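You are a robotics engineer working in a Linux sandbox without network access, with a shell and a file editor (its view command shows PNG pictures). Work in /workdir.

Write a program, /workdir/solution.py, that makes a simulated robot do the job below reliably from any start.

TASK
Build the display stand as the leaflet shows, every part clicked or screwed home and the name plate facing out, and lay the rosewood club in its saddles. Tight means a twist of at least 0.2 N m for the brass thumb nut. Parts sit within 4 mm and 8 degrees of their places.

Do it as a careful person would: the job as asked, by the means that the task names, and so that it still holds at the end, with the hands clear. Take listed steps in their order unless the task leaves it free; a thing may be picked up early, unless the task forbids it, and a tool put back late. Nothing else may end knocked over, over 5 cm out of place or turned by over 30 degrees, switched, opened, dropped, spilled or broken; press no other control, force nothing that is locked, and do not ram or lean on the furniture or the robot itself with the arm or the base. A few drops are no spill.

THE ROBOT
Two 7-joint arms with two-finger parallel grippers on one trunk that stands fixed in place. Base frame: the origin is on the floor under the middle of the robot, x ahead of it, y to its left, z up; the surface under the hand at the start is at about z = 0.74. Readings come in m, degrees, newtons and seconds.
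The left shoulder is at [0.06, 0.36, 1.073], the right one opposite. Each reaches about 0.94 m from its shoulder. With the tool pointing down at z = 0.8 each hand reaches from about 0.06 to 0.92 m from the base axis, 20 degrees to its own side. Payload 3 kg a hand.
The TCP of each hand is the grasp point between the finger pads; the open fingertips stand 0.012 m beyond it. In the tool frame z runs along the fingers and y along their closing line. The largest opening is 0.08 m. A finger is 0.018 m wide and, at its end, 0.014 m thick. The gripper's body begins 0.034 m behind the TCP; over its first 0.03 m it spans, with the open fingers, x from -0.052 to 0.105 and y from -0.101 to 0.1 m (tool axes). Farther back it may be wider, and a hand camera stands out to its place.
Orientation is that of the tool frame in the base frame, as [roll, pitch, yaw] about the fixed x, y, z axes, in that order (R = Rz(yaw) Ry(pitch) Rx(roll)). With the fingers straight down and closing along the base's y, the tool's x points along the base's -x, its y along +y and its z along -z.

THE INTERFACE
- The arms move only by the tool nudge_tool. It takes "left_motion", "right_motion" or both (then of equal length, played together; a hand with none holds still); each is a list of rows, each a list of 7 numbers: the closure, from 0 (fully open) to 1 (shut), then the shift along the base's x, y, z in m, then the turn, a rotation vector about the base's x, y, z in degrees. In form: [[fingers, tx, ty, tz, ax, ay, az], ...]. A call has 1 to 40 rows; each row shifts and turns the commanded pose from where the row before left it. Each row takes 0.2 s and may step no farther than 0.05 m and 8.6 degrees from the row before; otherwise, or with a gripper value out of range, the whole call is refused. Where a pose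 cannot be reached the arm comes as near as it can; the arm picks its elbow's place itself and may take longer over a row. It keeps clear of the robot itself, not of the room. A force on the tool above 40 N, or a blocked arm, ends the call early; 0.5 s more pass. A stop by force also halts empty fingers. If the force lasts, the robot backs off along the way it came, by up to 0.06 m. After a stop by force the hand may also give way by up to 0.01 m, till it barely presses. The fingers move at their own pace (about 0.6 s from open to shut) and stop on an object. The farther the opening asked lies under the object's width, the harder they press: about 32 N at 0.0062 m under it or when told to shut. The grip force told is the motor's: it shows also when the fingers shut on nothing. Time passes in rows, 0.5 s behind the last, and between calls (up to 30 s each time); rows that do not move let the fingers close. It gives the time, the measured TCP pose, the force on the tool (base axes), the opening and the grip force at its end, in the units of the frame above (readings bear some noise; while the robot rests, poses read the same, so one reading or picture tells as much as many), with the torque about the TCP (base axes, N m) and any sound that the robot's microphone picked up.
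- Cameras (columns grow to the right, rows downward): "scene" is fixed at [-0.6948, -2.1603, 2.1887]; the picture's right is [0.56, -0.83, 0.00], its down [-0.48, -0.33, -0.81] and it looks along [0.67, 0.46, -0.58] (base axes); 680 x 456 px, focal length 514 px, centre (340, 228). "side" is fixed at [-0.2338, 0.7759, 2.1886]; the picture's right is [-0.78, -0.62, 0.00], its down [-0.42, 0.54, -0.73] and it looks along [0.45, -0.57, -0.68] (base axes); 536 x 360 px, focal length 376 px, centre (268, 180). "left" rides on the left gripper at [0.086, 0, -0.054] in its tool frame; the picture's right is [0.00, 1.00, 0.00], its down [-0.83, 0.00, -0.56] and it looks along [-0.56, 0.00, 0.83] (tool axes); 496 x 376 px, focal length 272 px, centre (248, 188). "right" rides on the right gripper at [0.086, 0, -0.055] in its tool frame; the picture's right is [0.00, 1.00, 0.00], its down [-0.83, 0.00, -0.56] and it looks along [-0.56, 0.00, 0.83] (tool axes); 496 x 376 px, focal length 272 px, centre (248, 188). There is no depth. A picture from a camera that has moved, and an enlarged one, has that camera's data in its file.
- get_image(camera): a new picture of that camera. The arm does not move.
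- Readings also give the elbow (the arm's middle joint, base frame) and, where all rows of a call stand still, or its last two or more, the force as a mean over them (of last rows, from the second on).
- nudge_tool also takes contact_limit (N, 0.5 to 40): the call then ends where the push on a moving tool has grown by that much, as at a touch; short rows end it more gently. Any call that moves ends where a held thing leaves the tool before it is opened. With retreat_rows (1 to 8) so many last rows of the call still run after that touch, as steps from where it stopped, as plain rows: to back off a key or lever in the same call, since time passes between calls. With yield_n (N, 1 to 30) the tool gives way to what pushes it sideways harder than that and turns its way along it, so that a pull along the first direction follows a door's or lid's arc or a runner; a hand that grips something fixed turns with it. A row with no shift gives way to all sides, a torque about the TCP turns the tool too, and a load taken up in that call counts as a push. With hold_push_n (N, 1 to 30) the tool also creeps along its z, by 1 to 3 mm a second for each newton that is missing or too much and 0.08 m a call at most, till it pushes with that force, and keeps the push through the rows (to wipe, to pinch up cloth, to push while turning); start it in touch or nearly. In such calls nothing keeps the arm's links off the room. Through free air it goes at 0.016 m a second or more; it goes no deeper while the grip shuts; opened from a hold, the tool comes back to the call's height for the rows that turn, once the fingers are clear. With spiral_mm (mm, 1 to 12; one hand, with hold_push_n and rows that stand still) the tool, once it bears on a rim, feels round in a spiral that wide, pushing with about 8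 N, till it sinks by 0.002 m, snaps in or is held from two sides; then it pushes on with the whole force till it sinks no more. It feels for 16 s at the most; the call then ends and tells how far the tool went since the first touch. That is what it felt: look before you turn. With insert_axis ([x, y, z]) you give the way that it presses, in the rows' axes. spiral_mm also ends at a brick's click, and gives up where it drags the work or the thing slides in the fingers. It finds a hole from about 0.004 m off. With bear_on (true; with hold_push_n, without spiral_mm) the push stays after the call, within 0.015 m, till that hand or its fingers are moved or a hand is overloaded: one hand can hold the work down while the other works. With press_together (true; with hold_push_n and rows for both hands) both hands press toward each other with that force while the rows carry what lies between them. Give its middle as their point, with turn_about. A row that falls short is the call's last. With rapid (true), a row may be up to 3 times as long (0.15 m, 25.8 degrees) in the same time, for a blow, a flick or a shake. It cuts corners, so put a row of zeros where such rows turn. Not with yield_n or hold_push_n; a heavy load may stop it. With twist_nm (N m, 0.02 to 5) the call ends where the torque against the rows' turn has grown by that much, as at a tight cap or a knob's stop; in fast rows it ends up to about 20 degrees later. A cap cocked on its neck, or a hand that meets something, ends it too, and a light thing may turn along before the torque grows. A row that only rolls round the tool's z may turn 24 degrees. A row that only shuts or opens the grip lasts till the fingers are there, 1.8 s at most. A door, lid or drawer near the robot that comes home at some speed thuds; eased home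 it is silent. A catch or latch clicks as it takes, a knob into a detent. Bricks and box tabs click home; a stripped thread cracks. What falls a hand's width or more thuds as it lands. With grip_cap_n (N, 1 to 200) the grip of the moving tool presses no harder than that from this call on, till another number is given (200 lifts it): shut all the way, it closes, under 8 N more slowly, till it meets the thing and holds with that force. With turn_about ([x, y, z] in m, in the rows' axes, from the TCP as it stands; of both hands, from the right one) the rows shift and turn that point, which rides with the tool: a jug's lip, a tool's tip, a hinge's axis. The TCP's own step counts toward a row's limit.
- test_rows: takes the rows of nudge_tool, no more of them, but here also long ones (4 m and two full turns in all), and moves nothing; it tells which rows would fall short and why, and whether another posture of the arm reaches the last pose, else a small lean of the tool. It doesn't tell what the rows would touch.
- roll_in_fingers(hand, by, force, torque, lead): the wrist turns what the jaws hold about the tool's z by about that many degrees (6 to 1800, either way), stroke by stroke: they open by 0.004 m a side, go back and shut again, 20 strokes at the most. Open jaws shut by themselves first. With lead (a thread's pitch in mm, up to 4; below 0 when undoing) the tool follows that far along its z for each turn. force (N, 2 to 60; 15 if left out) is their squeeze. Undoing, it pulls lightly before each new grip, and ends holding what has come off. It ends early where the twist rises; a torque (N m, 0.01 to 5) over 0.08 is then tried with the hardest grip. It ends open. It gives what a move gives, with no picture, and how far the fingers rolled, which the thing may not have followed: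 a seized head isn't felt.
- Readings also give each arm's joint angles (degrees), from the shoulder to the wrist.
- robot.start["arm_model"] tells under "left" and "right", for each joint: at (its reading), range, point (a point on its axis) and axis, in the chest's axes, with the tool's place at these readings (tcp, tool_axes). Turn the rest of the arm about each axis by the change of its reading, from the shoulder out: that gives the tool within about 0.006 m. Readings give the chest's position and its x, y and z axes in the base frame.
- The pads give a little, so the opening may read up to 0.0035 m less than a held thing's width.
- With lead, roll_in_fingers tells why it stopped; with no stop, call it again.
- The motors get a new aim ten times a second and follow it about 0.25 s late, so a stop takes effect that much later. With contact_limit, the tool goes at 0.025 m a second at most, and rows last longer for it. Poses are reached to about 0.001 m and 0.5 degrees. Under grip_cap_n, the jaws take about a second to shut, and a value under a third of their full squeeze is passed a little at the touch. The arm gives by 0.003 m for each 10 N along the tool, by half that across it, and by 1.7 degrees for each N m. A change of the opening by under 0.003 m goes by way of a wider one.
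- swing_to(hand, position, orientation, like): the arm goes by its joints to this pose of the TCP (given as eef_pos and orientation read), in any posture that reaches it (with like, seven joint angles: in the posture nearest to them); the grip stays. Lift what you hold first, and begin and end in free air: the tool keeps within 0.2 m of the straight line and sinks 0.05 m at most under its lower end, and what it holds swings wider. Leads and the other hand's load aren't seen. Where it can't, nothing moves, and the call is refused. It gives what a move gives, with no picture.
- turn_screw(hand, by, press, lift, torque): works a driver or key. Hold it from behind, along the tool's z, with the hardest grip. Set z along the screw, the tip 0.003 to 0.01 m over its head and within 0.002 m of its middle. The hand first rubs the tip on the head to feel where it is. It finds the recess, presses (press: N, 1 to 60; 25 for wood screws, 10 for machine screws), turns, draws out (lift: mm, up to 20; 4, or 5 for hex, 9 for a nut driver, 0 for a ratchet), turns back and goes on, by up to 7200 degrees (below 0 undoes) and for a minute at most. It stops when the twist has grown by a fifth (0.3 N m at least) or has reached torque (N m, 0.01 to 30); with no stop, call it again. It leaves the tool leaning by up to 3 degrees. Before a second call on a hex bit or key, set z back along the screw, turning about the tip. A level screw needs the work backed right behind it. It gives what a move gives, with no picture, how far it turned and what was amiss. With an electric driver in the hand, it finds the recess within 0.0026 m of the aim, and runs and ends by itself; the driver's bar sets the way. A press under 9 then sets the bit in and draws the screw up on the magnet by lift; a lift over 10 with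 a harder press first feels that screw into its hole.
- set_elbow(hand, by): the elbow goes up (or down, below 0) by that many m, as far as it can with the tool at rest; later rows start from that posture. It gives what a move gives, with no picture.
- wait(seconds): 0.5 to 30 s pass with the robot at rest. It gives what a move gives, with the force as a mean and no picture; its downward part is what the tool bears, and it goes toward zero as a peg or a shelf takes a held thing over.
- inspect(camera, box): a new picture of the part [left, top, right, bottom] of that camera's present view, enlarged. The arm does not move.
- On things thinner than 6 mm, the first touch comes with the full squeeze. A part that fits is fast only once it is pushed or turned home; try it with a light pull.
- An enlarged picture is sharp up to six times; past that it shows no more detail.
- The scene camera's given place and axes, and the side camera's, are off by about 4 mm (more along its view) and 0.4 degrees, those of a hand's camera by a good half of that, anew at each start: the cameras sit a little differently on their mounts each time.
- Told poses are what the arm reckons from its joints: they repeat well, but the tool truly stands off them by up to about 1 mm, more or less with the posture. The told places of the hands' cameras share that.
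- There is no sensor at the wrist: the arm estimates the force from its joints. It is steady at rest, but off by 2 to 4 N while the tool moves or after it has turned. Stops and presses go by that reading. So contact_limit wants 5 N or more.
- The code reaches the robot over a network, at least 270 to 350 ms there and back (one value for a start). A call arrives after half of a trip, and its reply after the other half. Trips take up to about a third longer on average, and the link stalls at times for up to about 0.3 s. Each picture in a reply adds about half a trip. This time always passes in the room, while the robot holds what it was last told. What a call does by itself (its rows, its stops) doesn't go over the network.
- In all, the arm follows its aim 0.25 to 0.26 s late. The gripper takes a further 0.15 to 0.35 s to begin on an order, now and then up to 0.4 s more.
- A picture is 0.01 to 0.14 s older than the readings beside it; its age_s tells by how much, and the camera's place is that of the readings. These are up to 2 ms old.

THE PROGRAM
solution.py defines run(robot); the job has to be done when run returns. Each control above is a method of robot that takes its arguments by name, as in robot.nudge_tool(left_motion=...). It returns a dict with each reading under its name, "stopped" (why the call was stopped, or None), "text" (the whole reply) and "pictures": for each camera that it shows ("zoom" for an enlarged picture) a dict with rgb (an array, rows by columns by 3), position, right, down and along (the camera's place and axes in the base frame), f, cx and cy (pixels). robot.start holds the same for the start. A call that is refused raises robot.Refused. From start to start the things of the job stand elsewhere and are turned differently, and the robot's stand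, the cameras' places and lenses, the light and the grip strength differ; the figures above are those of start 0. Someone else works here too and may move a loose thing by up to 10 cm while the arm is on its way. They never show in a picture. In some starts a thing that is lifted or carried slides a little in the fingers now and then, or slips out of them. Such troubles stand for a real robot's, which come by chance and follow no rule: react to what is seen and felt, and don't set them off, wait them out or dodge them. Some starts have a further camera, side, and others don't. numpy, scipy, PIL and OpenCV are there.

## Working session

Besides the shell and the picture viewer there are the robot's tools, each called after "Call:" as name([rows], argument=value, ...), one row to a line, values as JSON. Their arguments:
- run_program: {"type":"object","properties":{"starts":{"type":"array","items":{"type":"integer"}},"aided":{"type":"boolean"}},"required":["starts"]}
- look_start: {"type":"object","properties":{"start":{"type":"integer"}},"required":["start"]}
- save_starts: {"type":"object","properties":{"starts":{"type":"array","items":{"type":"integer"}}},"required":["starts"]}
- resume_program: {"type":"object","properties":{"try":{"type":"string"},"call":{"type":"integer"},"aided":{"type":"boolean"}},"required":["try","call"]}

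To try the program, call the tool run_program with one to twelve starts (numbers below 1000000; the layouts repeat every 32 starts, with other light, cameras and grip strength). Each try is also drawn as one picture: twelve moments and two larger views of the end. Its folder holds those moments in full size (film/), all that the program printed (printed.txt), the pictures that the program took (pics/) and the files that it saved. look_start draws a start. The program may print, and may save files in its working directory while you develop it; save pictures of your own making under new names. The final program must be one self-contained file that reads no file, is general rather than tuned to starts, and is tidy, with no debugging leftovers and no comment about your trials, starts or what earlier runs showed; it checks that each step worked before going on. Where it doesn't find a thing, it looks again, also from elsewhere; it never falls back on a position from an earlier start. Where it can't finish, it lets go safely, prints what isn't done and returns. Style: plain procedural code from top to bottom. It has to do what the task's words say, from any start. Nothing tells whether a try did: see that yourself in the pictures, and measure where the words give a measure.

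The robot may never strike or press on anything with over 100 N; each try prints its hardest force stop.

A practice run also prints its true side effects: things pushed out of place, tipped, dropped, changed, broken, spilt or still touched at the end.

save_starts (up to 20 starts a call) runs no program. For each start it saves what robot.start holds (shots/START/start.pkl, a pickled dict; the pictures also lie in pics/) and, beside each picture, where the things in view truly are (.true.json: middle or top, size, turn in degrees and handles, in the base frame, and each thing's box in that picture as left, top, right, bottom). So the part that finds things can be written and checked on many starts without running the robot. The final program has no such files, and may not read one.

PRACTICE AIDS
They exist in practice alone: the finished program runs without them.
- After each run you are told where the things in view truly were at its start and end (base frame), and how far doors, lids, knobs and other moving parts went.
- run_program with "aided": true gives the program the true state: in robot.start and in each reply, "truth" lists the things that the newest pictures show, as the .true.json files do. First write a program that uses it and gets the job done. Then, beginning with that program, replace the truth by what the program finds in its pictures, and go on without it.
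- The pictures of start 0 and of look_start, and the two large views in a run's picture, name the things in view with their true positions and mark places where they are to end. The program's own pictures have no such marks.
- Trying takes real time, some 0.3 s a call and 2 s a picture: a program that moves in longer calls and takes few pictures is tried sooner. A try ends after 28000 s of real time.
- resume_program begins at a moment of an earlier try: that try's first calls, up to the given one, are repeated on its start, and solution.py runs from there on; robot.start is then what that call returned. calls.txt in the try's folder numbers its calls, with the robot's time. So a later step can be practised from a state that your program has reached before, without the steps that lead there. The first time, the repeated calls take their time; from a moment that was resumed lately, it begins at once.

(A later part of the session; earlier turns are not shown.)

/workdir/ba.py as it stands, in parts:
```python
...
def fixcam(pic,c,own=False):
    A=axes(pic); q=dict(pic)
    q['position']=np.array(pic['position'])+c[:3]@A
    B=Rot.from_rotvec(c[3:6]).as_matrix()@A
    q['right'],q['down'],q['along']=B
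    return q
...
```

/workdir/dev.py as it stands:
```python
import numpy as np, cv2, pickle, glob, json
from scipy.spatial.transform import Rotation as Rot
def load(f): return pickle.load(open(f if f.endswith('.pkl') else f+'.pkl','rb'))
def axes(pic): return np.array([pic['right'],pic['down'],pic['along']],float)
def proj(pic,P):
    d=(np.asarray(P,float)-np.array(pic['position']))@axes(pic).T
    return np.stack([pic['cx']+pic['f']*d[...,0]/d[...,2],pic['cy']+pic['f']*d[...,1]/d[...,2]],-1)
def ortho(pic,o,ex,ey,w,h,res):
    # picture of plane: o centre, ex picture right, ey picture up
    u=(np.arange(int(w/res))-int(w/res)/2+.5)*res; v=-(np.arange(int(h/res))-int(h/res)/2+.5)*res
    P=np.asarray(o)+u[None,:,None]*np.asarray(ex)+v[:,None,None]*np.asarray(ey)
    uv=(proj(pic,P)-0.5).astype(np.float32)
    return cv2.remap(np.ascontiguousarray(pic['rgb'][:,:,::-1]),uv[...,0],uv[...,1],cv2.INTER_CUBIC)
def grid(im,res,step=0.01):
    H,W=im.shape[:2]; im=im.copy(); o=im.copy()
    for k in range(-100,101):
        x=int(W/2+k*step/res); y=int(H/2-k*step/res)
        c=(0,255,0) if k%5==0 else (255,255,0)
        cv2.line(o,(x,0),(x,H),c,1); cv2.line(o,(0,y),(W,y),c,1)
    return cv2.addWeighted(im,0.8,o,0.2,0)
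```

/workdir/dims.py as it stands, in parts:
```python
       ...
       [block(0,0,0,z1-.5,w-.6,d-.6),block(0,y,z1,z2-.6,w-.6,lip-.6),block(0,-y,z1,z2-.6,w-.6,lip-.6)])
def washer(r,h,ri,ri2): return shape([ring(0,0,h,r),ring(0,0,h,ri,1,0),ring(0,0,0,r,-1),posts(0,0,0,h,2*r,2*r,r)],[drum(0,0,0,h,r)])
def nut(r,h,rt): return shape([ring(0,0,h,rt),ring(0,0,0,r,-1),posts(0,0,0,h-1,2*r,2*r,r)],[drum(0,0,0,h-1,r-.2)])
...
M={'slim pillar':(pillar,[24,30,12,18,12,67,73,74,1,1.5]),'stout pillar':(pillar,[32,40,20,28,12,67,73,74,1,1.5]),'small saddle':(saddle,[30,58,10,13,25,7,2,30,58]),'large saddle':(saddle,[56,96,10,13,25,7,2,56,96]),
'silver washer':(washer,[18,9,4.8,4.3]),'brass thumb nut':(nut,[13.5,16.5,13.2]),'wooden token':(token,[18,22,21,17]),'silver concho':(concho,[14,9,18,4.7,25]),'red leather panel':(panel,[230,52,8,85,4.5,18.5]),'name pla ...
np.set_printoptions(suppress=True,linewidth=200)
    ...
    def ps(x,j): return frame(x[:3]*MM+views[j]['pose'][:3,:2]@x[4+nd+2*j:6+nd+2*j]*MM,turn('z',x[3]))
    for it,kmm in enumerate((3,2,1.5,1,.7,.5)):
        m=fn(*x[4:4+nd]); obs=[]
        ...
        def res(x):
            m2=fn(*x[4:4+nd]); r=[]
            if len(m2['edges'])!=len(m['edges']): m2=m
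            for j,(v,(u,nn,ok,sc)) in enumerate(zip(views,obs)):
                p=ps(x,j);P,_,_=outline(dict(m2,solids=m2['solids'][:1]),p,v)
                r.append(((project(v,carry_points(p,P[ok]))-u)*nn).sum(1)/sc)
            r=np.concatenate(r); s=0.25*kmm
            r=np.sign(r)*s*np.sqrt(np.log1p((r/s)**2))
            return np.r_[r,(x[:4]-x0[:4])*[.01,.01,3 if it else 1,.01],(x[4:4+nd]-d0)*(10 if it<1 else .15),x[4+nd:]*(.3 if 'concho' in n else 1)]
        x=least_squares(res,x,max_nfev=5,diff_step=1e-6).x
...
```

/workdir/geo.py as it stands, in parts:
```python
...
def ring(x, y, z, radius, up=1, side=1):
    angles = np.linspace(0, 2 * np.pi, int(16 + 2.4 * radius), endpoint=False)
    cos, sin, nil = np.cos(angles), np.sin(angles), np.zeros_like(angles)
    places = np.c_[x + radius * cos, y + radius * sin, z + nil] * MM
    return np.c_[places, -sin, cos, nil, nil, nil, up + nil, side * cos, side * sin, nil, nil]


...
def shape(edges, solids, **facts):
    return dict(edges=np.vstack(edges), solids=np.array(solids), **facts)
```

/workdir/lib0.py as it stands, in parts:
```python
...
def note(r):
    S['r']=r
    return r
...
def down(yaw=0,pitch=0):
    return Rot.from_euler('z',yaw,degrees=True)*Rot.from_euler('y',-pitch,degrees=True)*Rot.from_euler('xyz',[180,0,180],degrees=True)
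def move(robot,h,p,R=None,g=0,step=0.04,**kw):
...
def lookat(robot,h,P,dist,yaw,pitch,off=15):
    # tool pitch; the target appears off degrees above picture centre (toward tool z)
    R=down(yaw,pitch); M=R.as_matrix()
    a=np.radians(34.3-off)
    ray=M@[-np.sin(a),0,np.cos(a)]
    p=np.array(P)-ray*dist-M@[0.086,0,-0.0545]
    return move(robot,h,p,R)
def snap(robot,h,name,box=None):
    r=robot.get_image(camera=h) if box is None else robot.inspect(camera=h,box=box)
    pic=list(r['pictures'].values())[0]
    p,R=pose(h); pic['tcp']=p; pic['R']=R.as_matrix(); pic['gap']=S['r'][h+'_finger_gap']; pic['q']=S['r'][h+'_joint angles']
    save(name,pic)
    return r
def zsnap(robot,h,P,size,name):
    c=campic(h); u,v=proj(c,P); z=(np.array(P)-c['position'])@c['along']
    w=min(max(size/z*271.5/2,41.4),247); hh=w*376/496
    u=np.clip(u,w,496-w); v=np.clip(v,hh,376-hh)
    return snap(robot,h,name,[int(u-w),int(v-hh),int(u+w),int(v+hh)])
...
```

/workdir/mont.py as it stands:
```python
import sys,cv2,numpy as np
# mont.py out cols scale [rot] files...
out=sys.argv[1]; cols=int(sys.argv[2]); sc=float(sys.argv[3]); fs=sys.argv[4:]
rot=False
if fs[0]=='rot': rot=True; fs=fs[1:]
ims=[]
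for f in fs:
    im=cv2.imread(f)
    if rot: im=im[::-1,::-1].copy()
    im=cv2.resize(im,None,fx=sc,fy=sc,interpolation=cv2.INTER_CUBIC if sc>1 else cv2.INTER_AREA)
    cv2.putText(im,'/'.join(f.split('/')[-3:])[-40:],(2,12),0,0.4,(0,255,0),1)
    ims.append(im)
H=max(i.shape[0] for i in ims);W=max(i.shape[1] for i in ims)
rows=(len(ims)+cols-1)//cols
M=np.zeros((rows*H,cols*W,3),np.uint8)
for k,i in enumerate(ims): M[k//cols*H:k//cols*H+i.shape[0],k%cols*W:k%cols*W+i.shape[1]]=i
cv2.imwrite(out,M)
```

View /workdir/m.png

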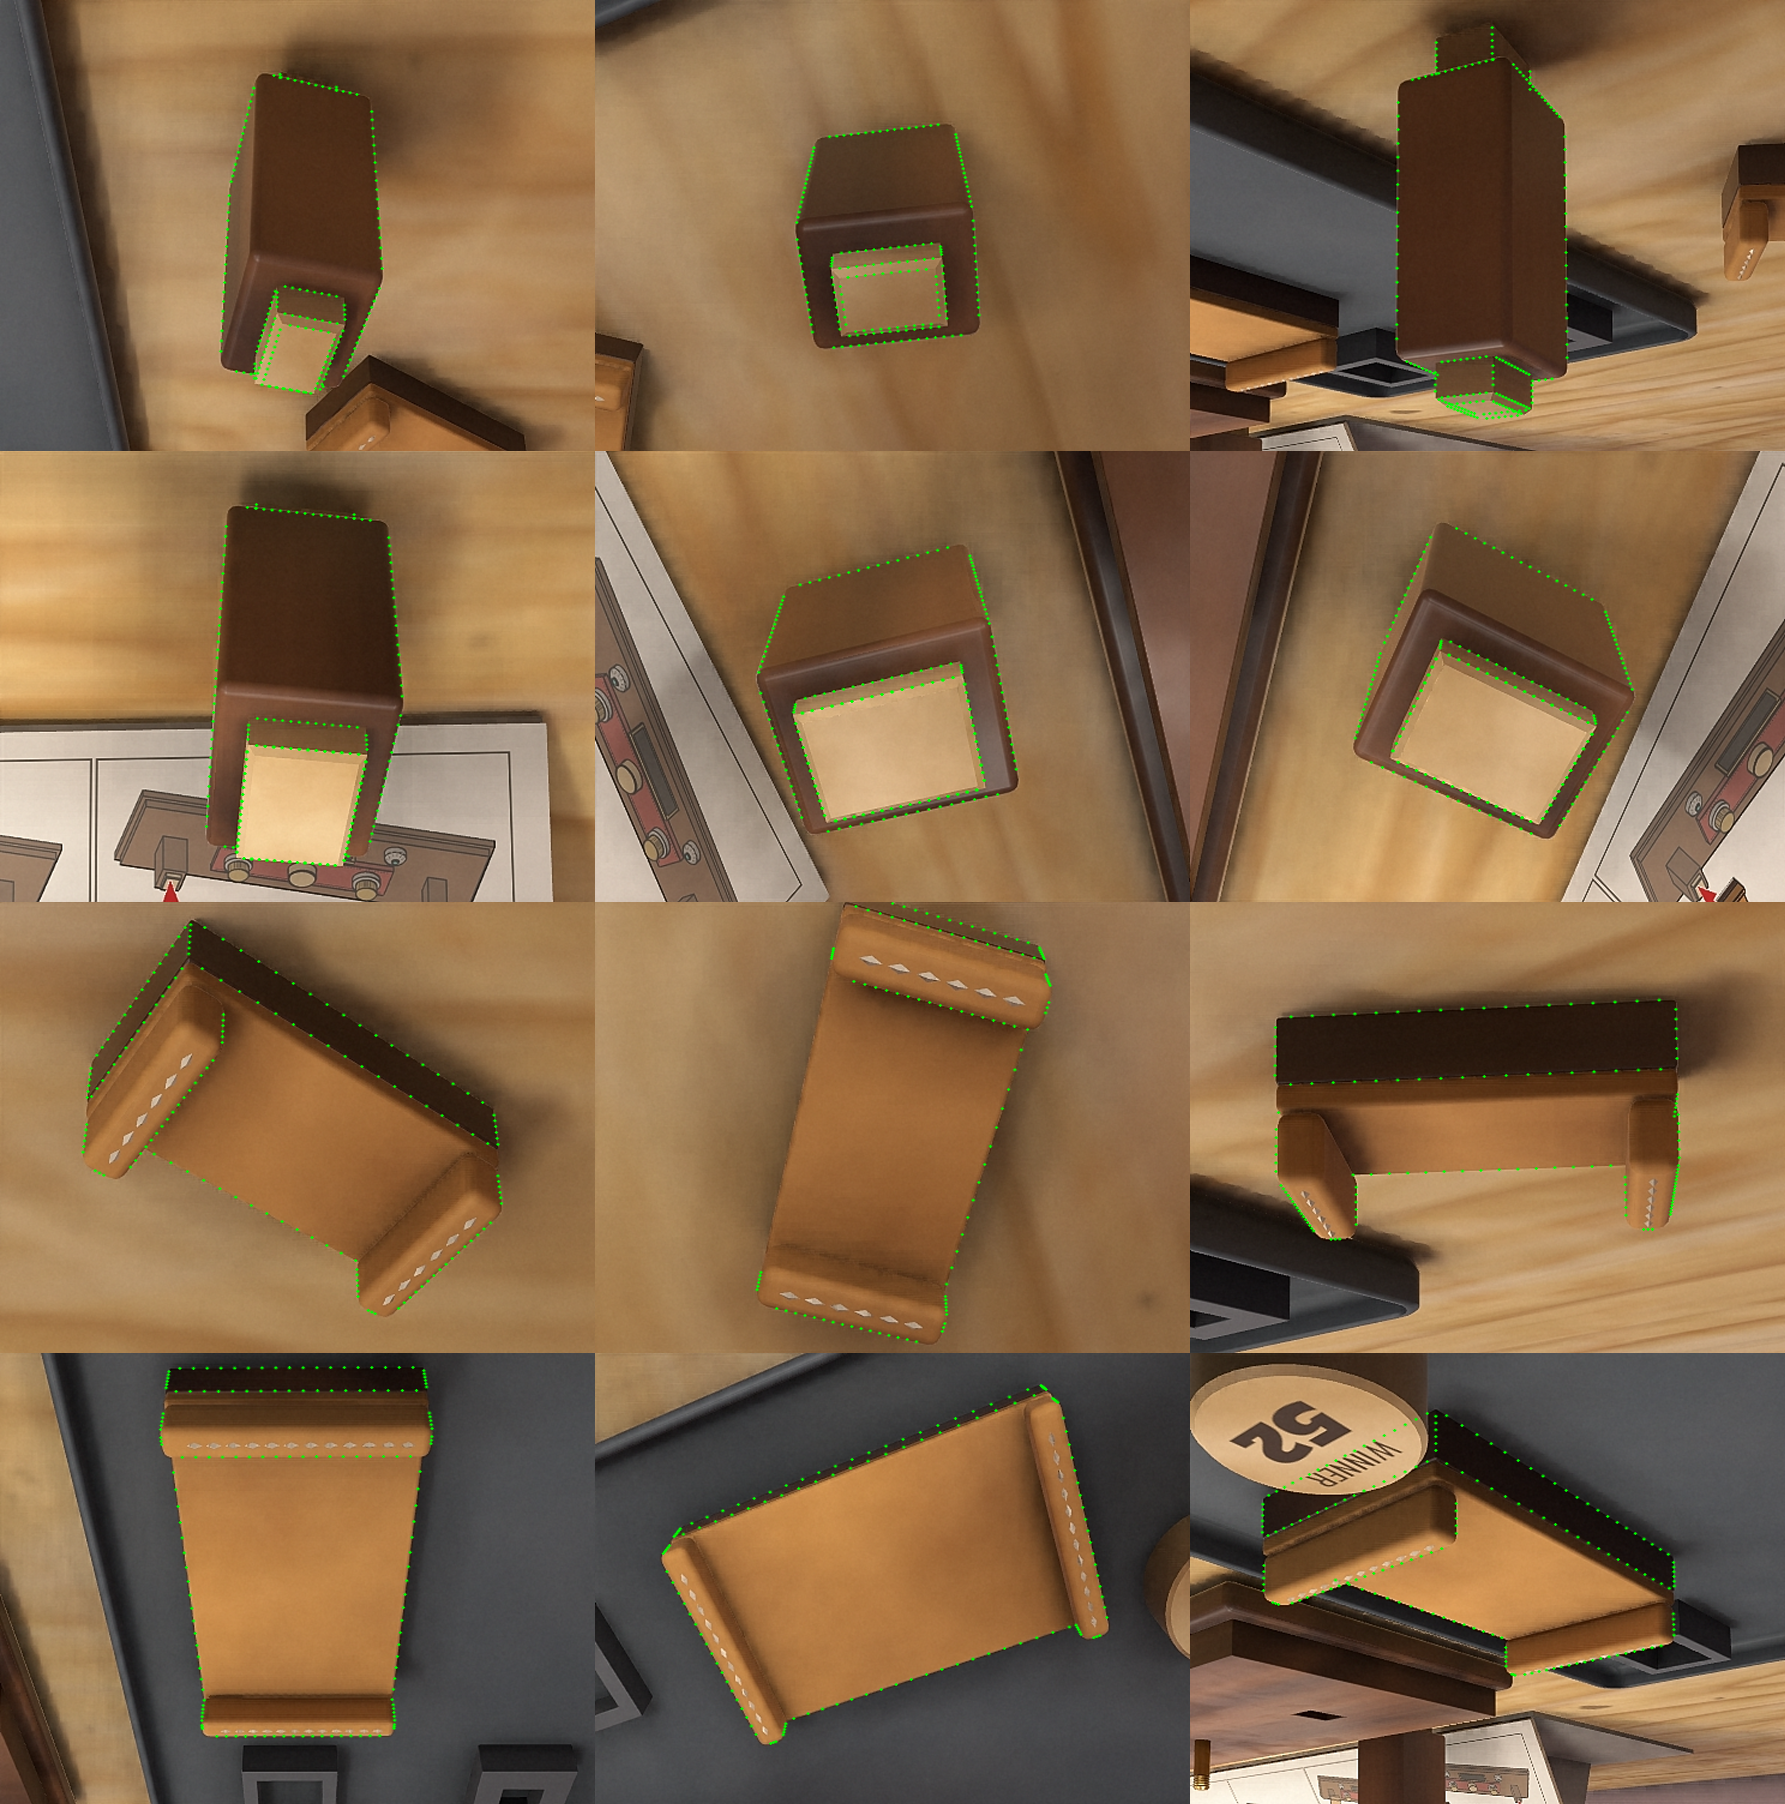

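```bash
cd /workdir; python3 dims.py washer nut token concho panel plate; python3 -c "
import cv2; m=cv2.imread('m.png'); cv2.imwrite('m.png',cv2.resize(m,None,fx=.7,fy=.7,interpolation=cv2.INTER_AREA))"
```

```text
silver washer [-1.61  0.11 -0.11  5.03] [18.03  8.45  4.88  4.3 ] [ 0.2  0.1  0.3 -0.3 -0.4 -0.3  0.1 -0.2 -0.  -0.6]
brass thumb nut [-0.64 -0.08 -0.   -8.88] [13.55 15.31 13.45] [-0.   0.7 -0.2 -0.1  0.3 -0.5 -0.1 -0.5  0.1  0.3]
wooden token [ 0.51  0.93  0.01 -1.17] [18.02 22.01 20.98 17.  ] [ 0.2 -0.1 -0.1 -0.1  0.3  0.1 -0.1  0.3  0.   0.1]
silver concho [-1.14 -2.98 -0.01 -0.  ] [14.17  7.68 17.32  4.63 25.11] [ 1.9 -1.2 -1.4 -0.6]
red leather panel [-1.45 -0.38  0.14  0.02] [228.38  52.6    7.09  83.96   4.33  18.04] [ 0.2 -0.9  0.4 -1.2 -0.3  0.3  0.1  1.1 -0.5  1.3]
name plate [ 0.73  0.8  -0.    0.07] [110.27   6.18  39.54] [ 0.1 -0.2  0.2  0.3 -0.  -0.6 -0.1 -0.3  0.1  0.1]
```

View /workdir/m.png

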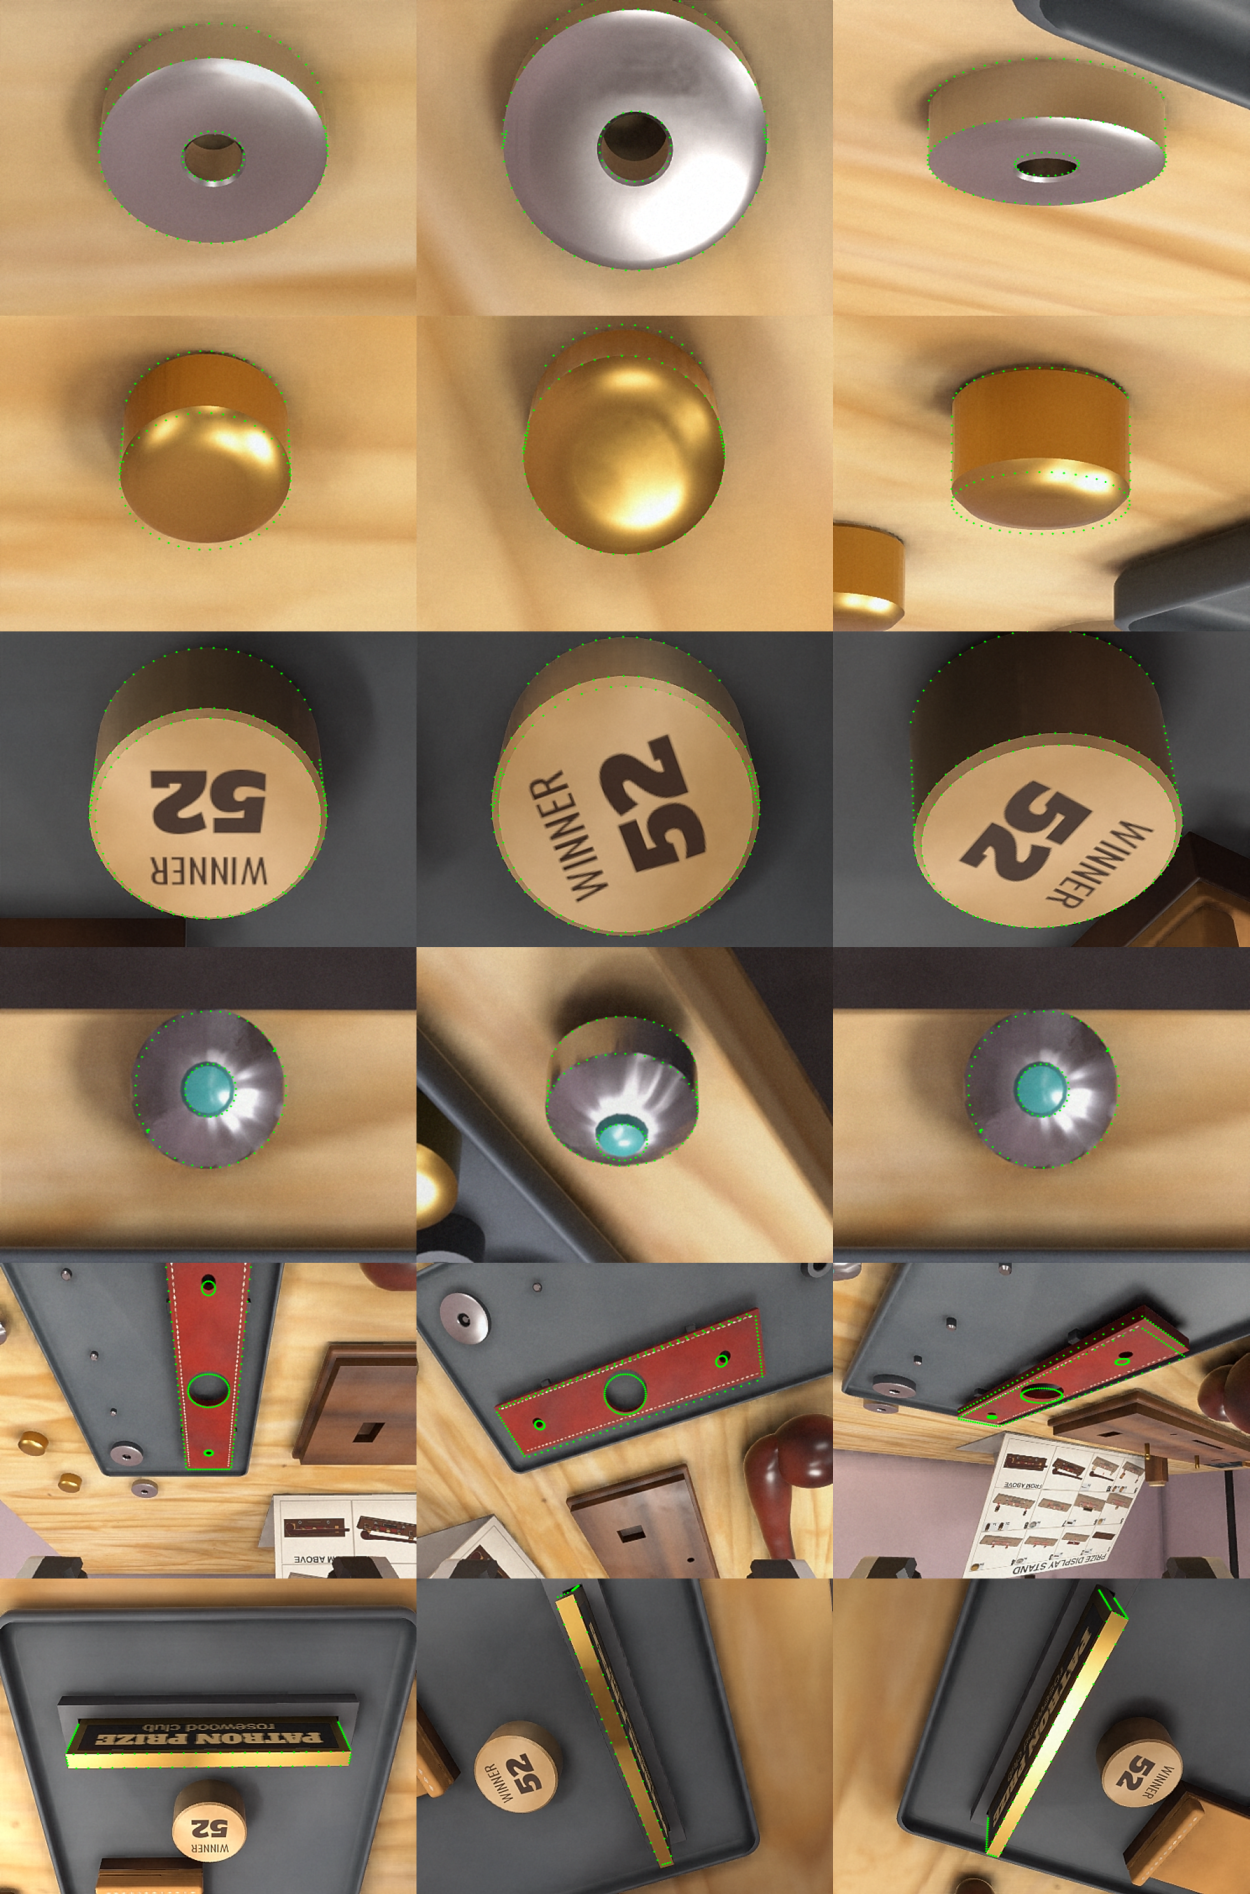

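```bash
cd /workdir; python3 - <<'E'
s=open('dims.py').read()
s=s.replace("def washer(r,h,ri,ri2): return shape([ring(0,0,h,r),ring(0,0,h,ri,1,0)","def washer(r,h,ri,h2): return shape([ring(0,0,h,r),ring(0,0,h2,ri,1,0)").replace("[18,9,4.8,4.3]","[18,8,4.9,9]")
s=s.replace("[13.5,16.5,13.2]","[13.5,14,13.5]").replace("[230,52,8,85,4.5,18.5]","[230,50,7,85,4.4,18.5]").replace("(3,2,1.5,1,.7,.5)","(3,3,2,1.5,1,.7,.5)").replace("(10 if it<1 else .15)","(10 if it<2 else .15)").replace("3 if it else 1,","3 if 'panel' not in n else .01,")
open('dims.py','w').write(s)
E
python3 dims.py washer nut panel; python3 -c "
from dev import *
from ba import fixcam
F,H=pickle.load(open('fingfit.pkl','rb'))
m=cv2.imread('m.png')[-451:]
ims=[m[:,:1700]]
p=fixcam(load('runs/007_start31/rosewood_club_0'),H['right'][1])
ims.append(grid(ortho(p,[0.351,-0.059,0.765],[0,-1,0],[1,0,0],0.544,0.12,0.00032),0.00032)[:,:1700])
p=fixcam(load('runs/007_start31/red_leather_panel_0'),H['right'][1])
a=grid(ortho(p,[0.458,-0.422,0.75],[1,0,0],[0,1,0],0.34,0.2,0.0004),0.0004)
p=load('shots/1/start')['pictures']['left']; y=np.radians(-4); 
b=grid(ortho(p,[0.655,0.312,0.752],[np.cos(y),np.sin(y),0],[-np.sin(y),np.cos(y),0],0.34,0.2,0.0004),0.0004)
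ims.append(np.hstack([a,b])[:,:1700])
print([i.shape for i in ims])
cv2.imwrite('m.png',np.vstack([i[:,:1698] for i in ims]))
"
```

```text
silver washer [-1.52  0.15 -0.07  4.52] [18.03  8.13  5.17  9.16] [ 0.2  0.1  0.3 -0.2 -0.3 -0.3  0.  -0.1  0.  -0.4]
brass thumb nut [-0.43 -0.06  0.07  0.9 ] [13.55 13.05 13.54] [-0.   0.4 -0.2  0.1  0.5  0.1 -0.3  0.1  0.2  0.4]
red leather panel [-1.28 -0.04  0.33 -0.02] [229.08  51.84   7.87  84.8    4.41  18.44] [-0.   0.   0.  -0.2  0.1  0.   0.1 -0.1  0.  -0.2]
[(451, 1700, 3), (374, 1700, 3), (500, 1700, 3)]
```

View /workdir/m.png

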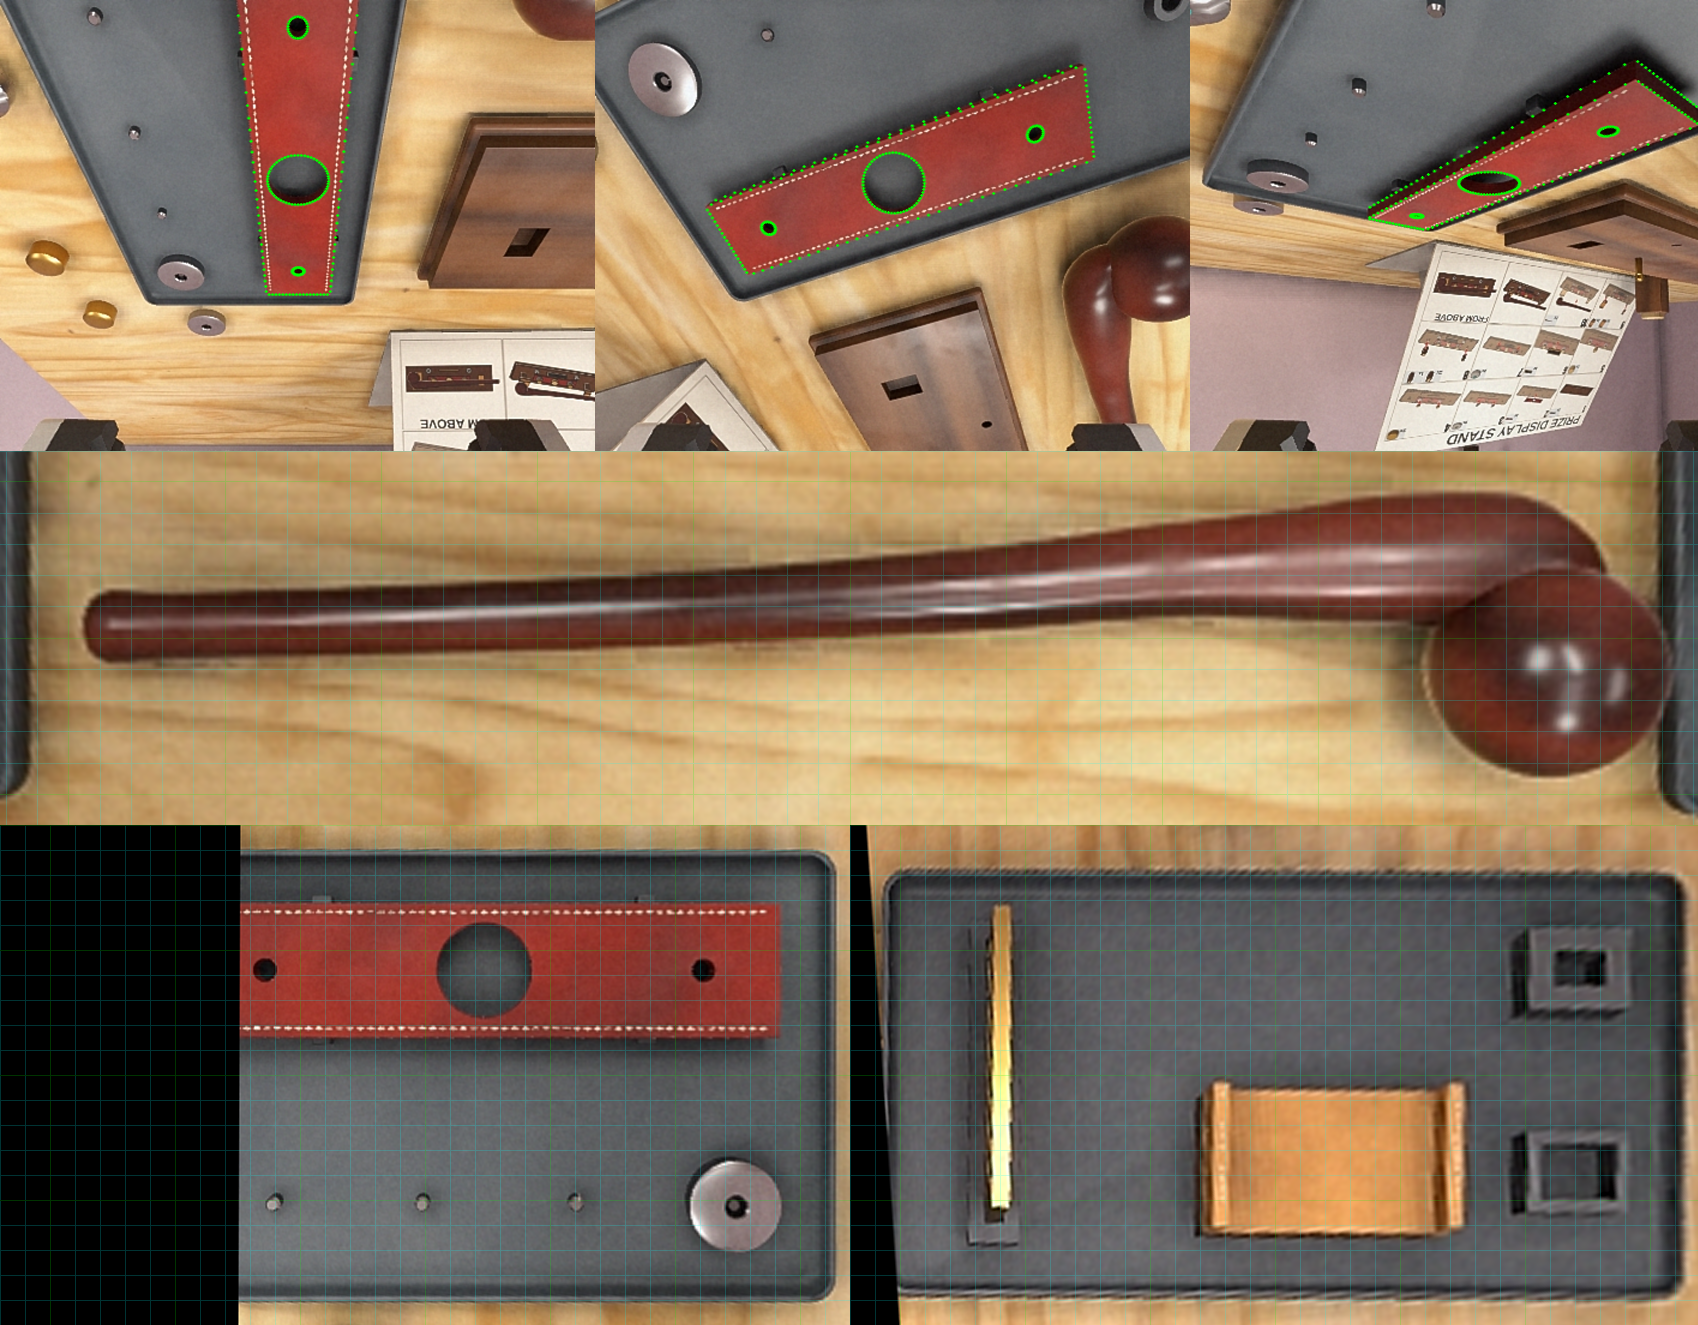

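```bash
cd /workdir; cat lib0.py > solution.py; cat >> solution.py <<'E'
def settle(robot,h): note(robot.nudge_tool(**{h+'_motion':[[0,0,0,0,0,0,0]]*3}))
def run(robot):
    note(robot.start)
    T=robot.start['truth']
    pickle.dump(T,open('T.pkl','wb'))
    r=robot.test_rows(left_motion=[[0,0.3,0,0,0,0,0],[0,0.3,0,0,0,0,0]]); print({k:v for k,v in r.items() if k!='truth'})
    r=robot.test_rows(left_motion=[[0,0.01,0,0,0,0,170],[0,0.01,0,0,0,0,0]]); print({k:v for k,v in r.items() if k!='truth'})
    r=robot.test_rows(left_motion=[[0,0.01,0,0,0,0,0]]); print({k:v for k,v in r.items() if k!='truth'})
    move(robot,'left',[0.45,0.3,1.0])
    move(robot,'right',[0.45,-0.2,1.0],down())
    move(robot,'left',[0.45,0.08,1.1],down(-90,50)); settle(robot,'left')
    snap(robot,'left','hand0')
    move(robot,'right',[0.45,-0.2,1.0],down(90)); settle(robot,'left')
    snap(robot,'left','hand1')
    move(robot,'right',[0.45,-0.2,1.0],down(180)); settle(robot,'left')
    snap(robot,'left','hand2')
    move(robot,'left',[0.35,0.5,1.05],down())
    move(robot,'right',[0.45,-0.2,1.0],down(90));move(robot,'right',[0.45,-0.2,1.0],down(0))
    h='right'
    c=np.array([0.351,-0.059,0.765])
    k=0
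    for dy in(-0.17,0,0.17):
        for yaw,pitch,dist in((0,-19,.25),(0,45,.22),(180,20,.25)):
            if yaw==180: lookat(robot,h,c+[0,dy,0],dist,90,0)
            lookat(robot,h,c+[0,dy,0],dist,yaw,pitch); settle(robot,h)
            snap(robot,h,f'club{k}'); k+=1
            if yaw==180: lookat(robot,h,c+[0,dy,0],dist,90,0)
    move(robot,'right',[0.55,-0.2,0.95],down(0,25)); settle(robot,h)
    snap(robot,h,'leaf')
    zsnap(robot,h,[0.70,-0.19,0.785],0.15,'leaf1')
    for j,(P,d) in enumerate([([0.34,-0.42,0.75],.2),([0.55,-0.42,0.75],.2)]):
        lookat(robot,h,P,d,60,30); settle(robot,h); snap(robot,h,f'tray{j}')
    h='left'
    for j,(P,d) in enumerate([([0.37,0.3,0.75],.2),([0.56,0.3,0.75],.2)]):
        lookat(robot,h,P,d,-70,30); settle(robot,h); snap(robot,h,f'tray{j+2}')
E
```

```text
(no output)
```

Call:
run_program(starts=[31], aided=true)

```text
start 31: the program ran to its end; ended at 126 s after 66 calls; force stops 0; side effects: none; picture: runs/008_start31/film.png
truly, at the start (base frame, m): walnut plinth middle [0.52, -0.048, 0.764], turned -90.0 degrees; red leather panel middle [0.483, -0.38, 0.755], turned 0.0 degrees; wooden token middle [0.393, 0.302, 0.755], turned -90.0 degrees; silver washer middle [0.664, -0.468, 0.744], turned 24.0 degrees; name plate middle [0.343, 0.302, 0.764], turned -90.0 degrees; silver washer middle [0.583, -0.474, 0.748], turned -90.0 degrees; rosewood club middle [0.351, -0.059, 0.774], turned -89.0 degrees; slim pillar middle [0.434, 0.437, 0.777], turned -104.0 degrees; brass thumb nut middle [0.566, -0.574, 0.748], turned -78.0 degrees; brass thumb nut middle [0.644, -0.563, 0.748], turned 179.0 degrees; silver concho middle [0.272, -0.421, 0.753], turned -144.0 degrees; stout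 pillar middle [0.634, 0.072, 0.777], turned 83.0 degrees; small saddle middle [0.536, 0.471, 0.752], turned 145.0 degrees; silver concho middle [0.427, -0.541, 0.753], turned -86.0 degrees; large saddle middle [0.473, 0.27, 0.756], turned -90.0 degrees; brass tray middle [0.458, -0.422, 0.747], turned -90.0 degrees
truly, at the end (base frame, m): walnut plinth middle [0.52, -0.048, 0.764], turned -90.0 degrees; red leather panel middle [0.483, -0.38, 0.755], turned 0.0 degrees; wooden token middle [0.393, 0.302, 0.755], turned -90.0 degrees; silver washer middle [0.664, -0.468, 0.744], turned 24.0 degrees; name plate middle [0.343, 0.302, 0.764], turned -90.0 degrees; silver washer middle [0.583, -0.474, 0.748], turned -90.0 degrees; rosewood club middle [0.351, -0.059, 0.774], turned -89.0 degrees; slim pillar middle [0.434, 0.437, 0.777], turned -104.0 degrees; brass thumb nut middle [0.566, -0.574, 0.748], turned -78.0 degrees; brass thumb nut middle [0.644, -0.563, 0.748], turned 179.0 degrees; silver concho middle [0.272, -0.421, 0.753], turned -144.0 degrees; stout pillar middle [0.634, 0.072, 0.777], turned 83.0 degrees; small saddle middle [0.536, 0.471, 0.752], turned 145.0 degrees; large saddle middle [0.473, 0.27, 0.756], turned -90.0 degrees; brass tray middle [0.458, -0.422, 0.747], turned -90.0 degrees; pillar tray middle [0.458, 0.302, 0.748], turned -90.0 degrees
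{'stopped': None, 'text': 'left hand would fall short: row 2 (row 2: the arm is stretched; short by 0.242 m and 0.0 degrees; no clear posture reaches the last pose from here)', 'left hand would fall short': 'row 2 (row 2: the arm is stretched; short by 0.242 m and 0.0 degrees; no clear posture reaches the last pose from here)', 'pictures': {}}
{'stopped': None, 'text': 'left hand would fall short: row 1, 2 (row 1: joint 2, 7 at its end (1 is at the shoulder); short by 0.003 m and 40.0 degrees; another posture of the arm reaches the last pose)', 'left hand would fall short': 'row 1, 2 (row 1: joint 2, 7 at its end (1 is at the shoulder); short by 0.003 m and 40.0 degrees; another posture of the arm reaches the last pose)', 'pictures': {}}
{'stopped': None, 'text': 'every row is in reach', 'every row is in reach': '', 'pictures': {}}
```

```bash
cd /workdir/runs/008_start31;  python3 ../../mont.py ../../m.png 4 0.9 rot hand?.png leaf.png leaf1.png club{0,1,2,7}.png tray{0,1,3}.png
```

```text
(no output)
```

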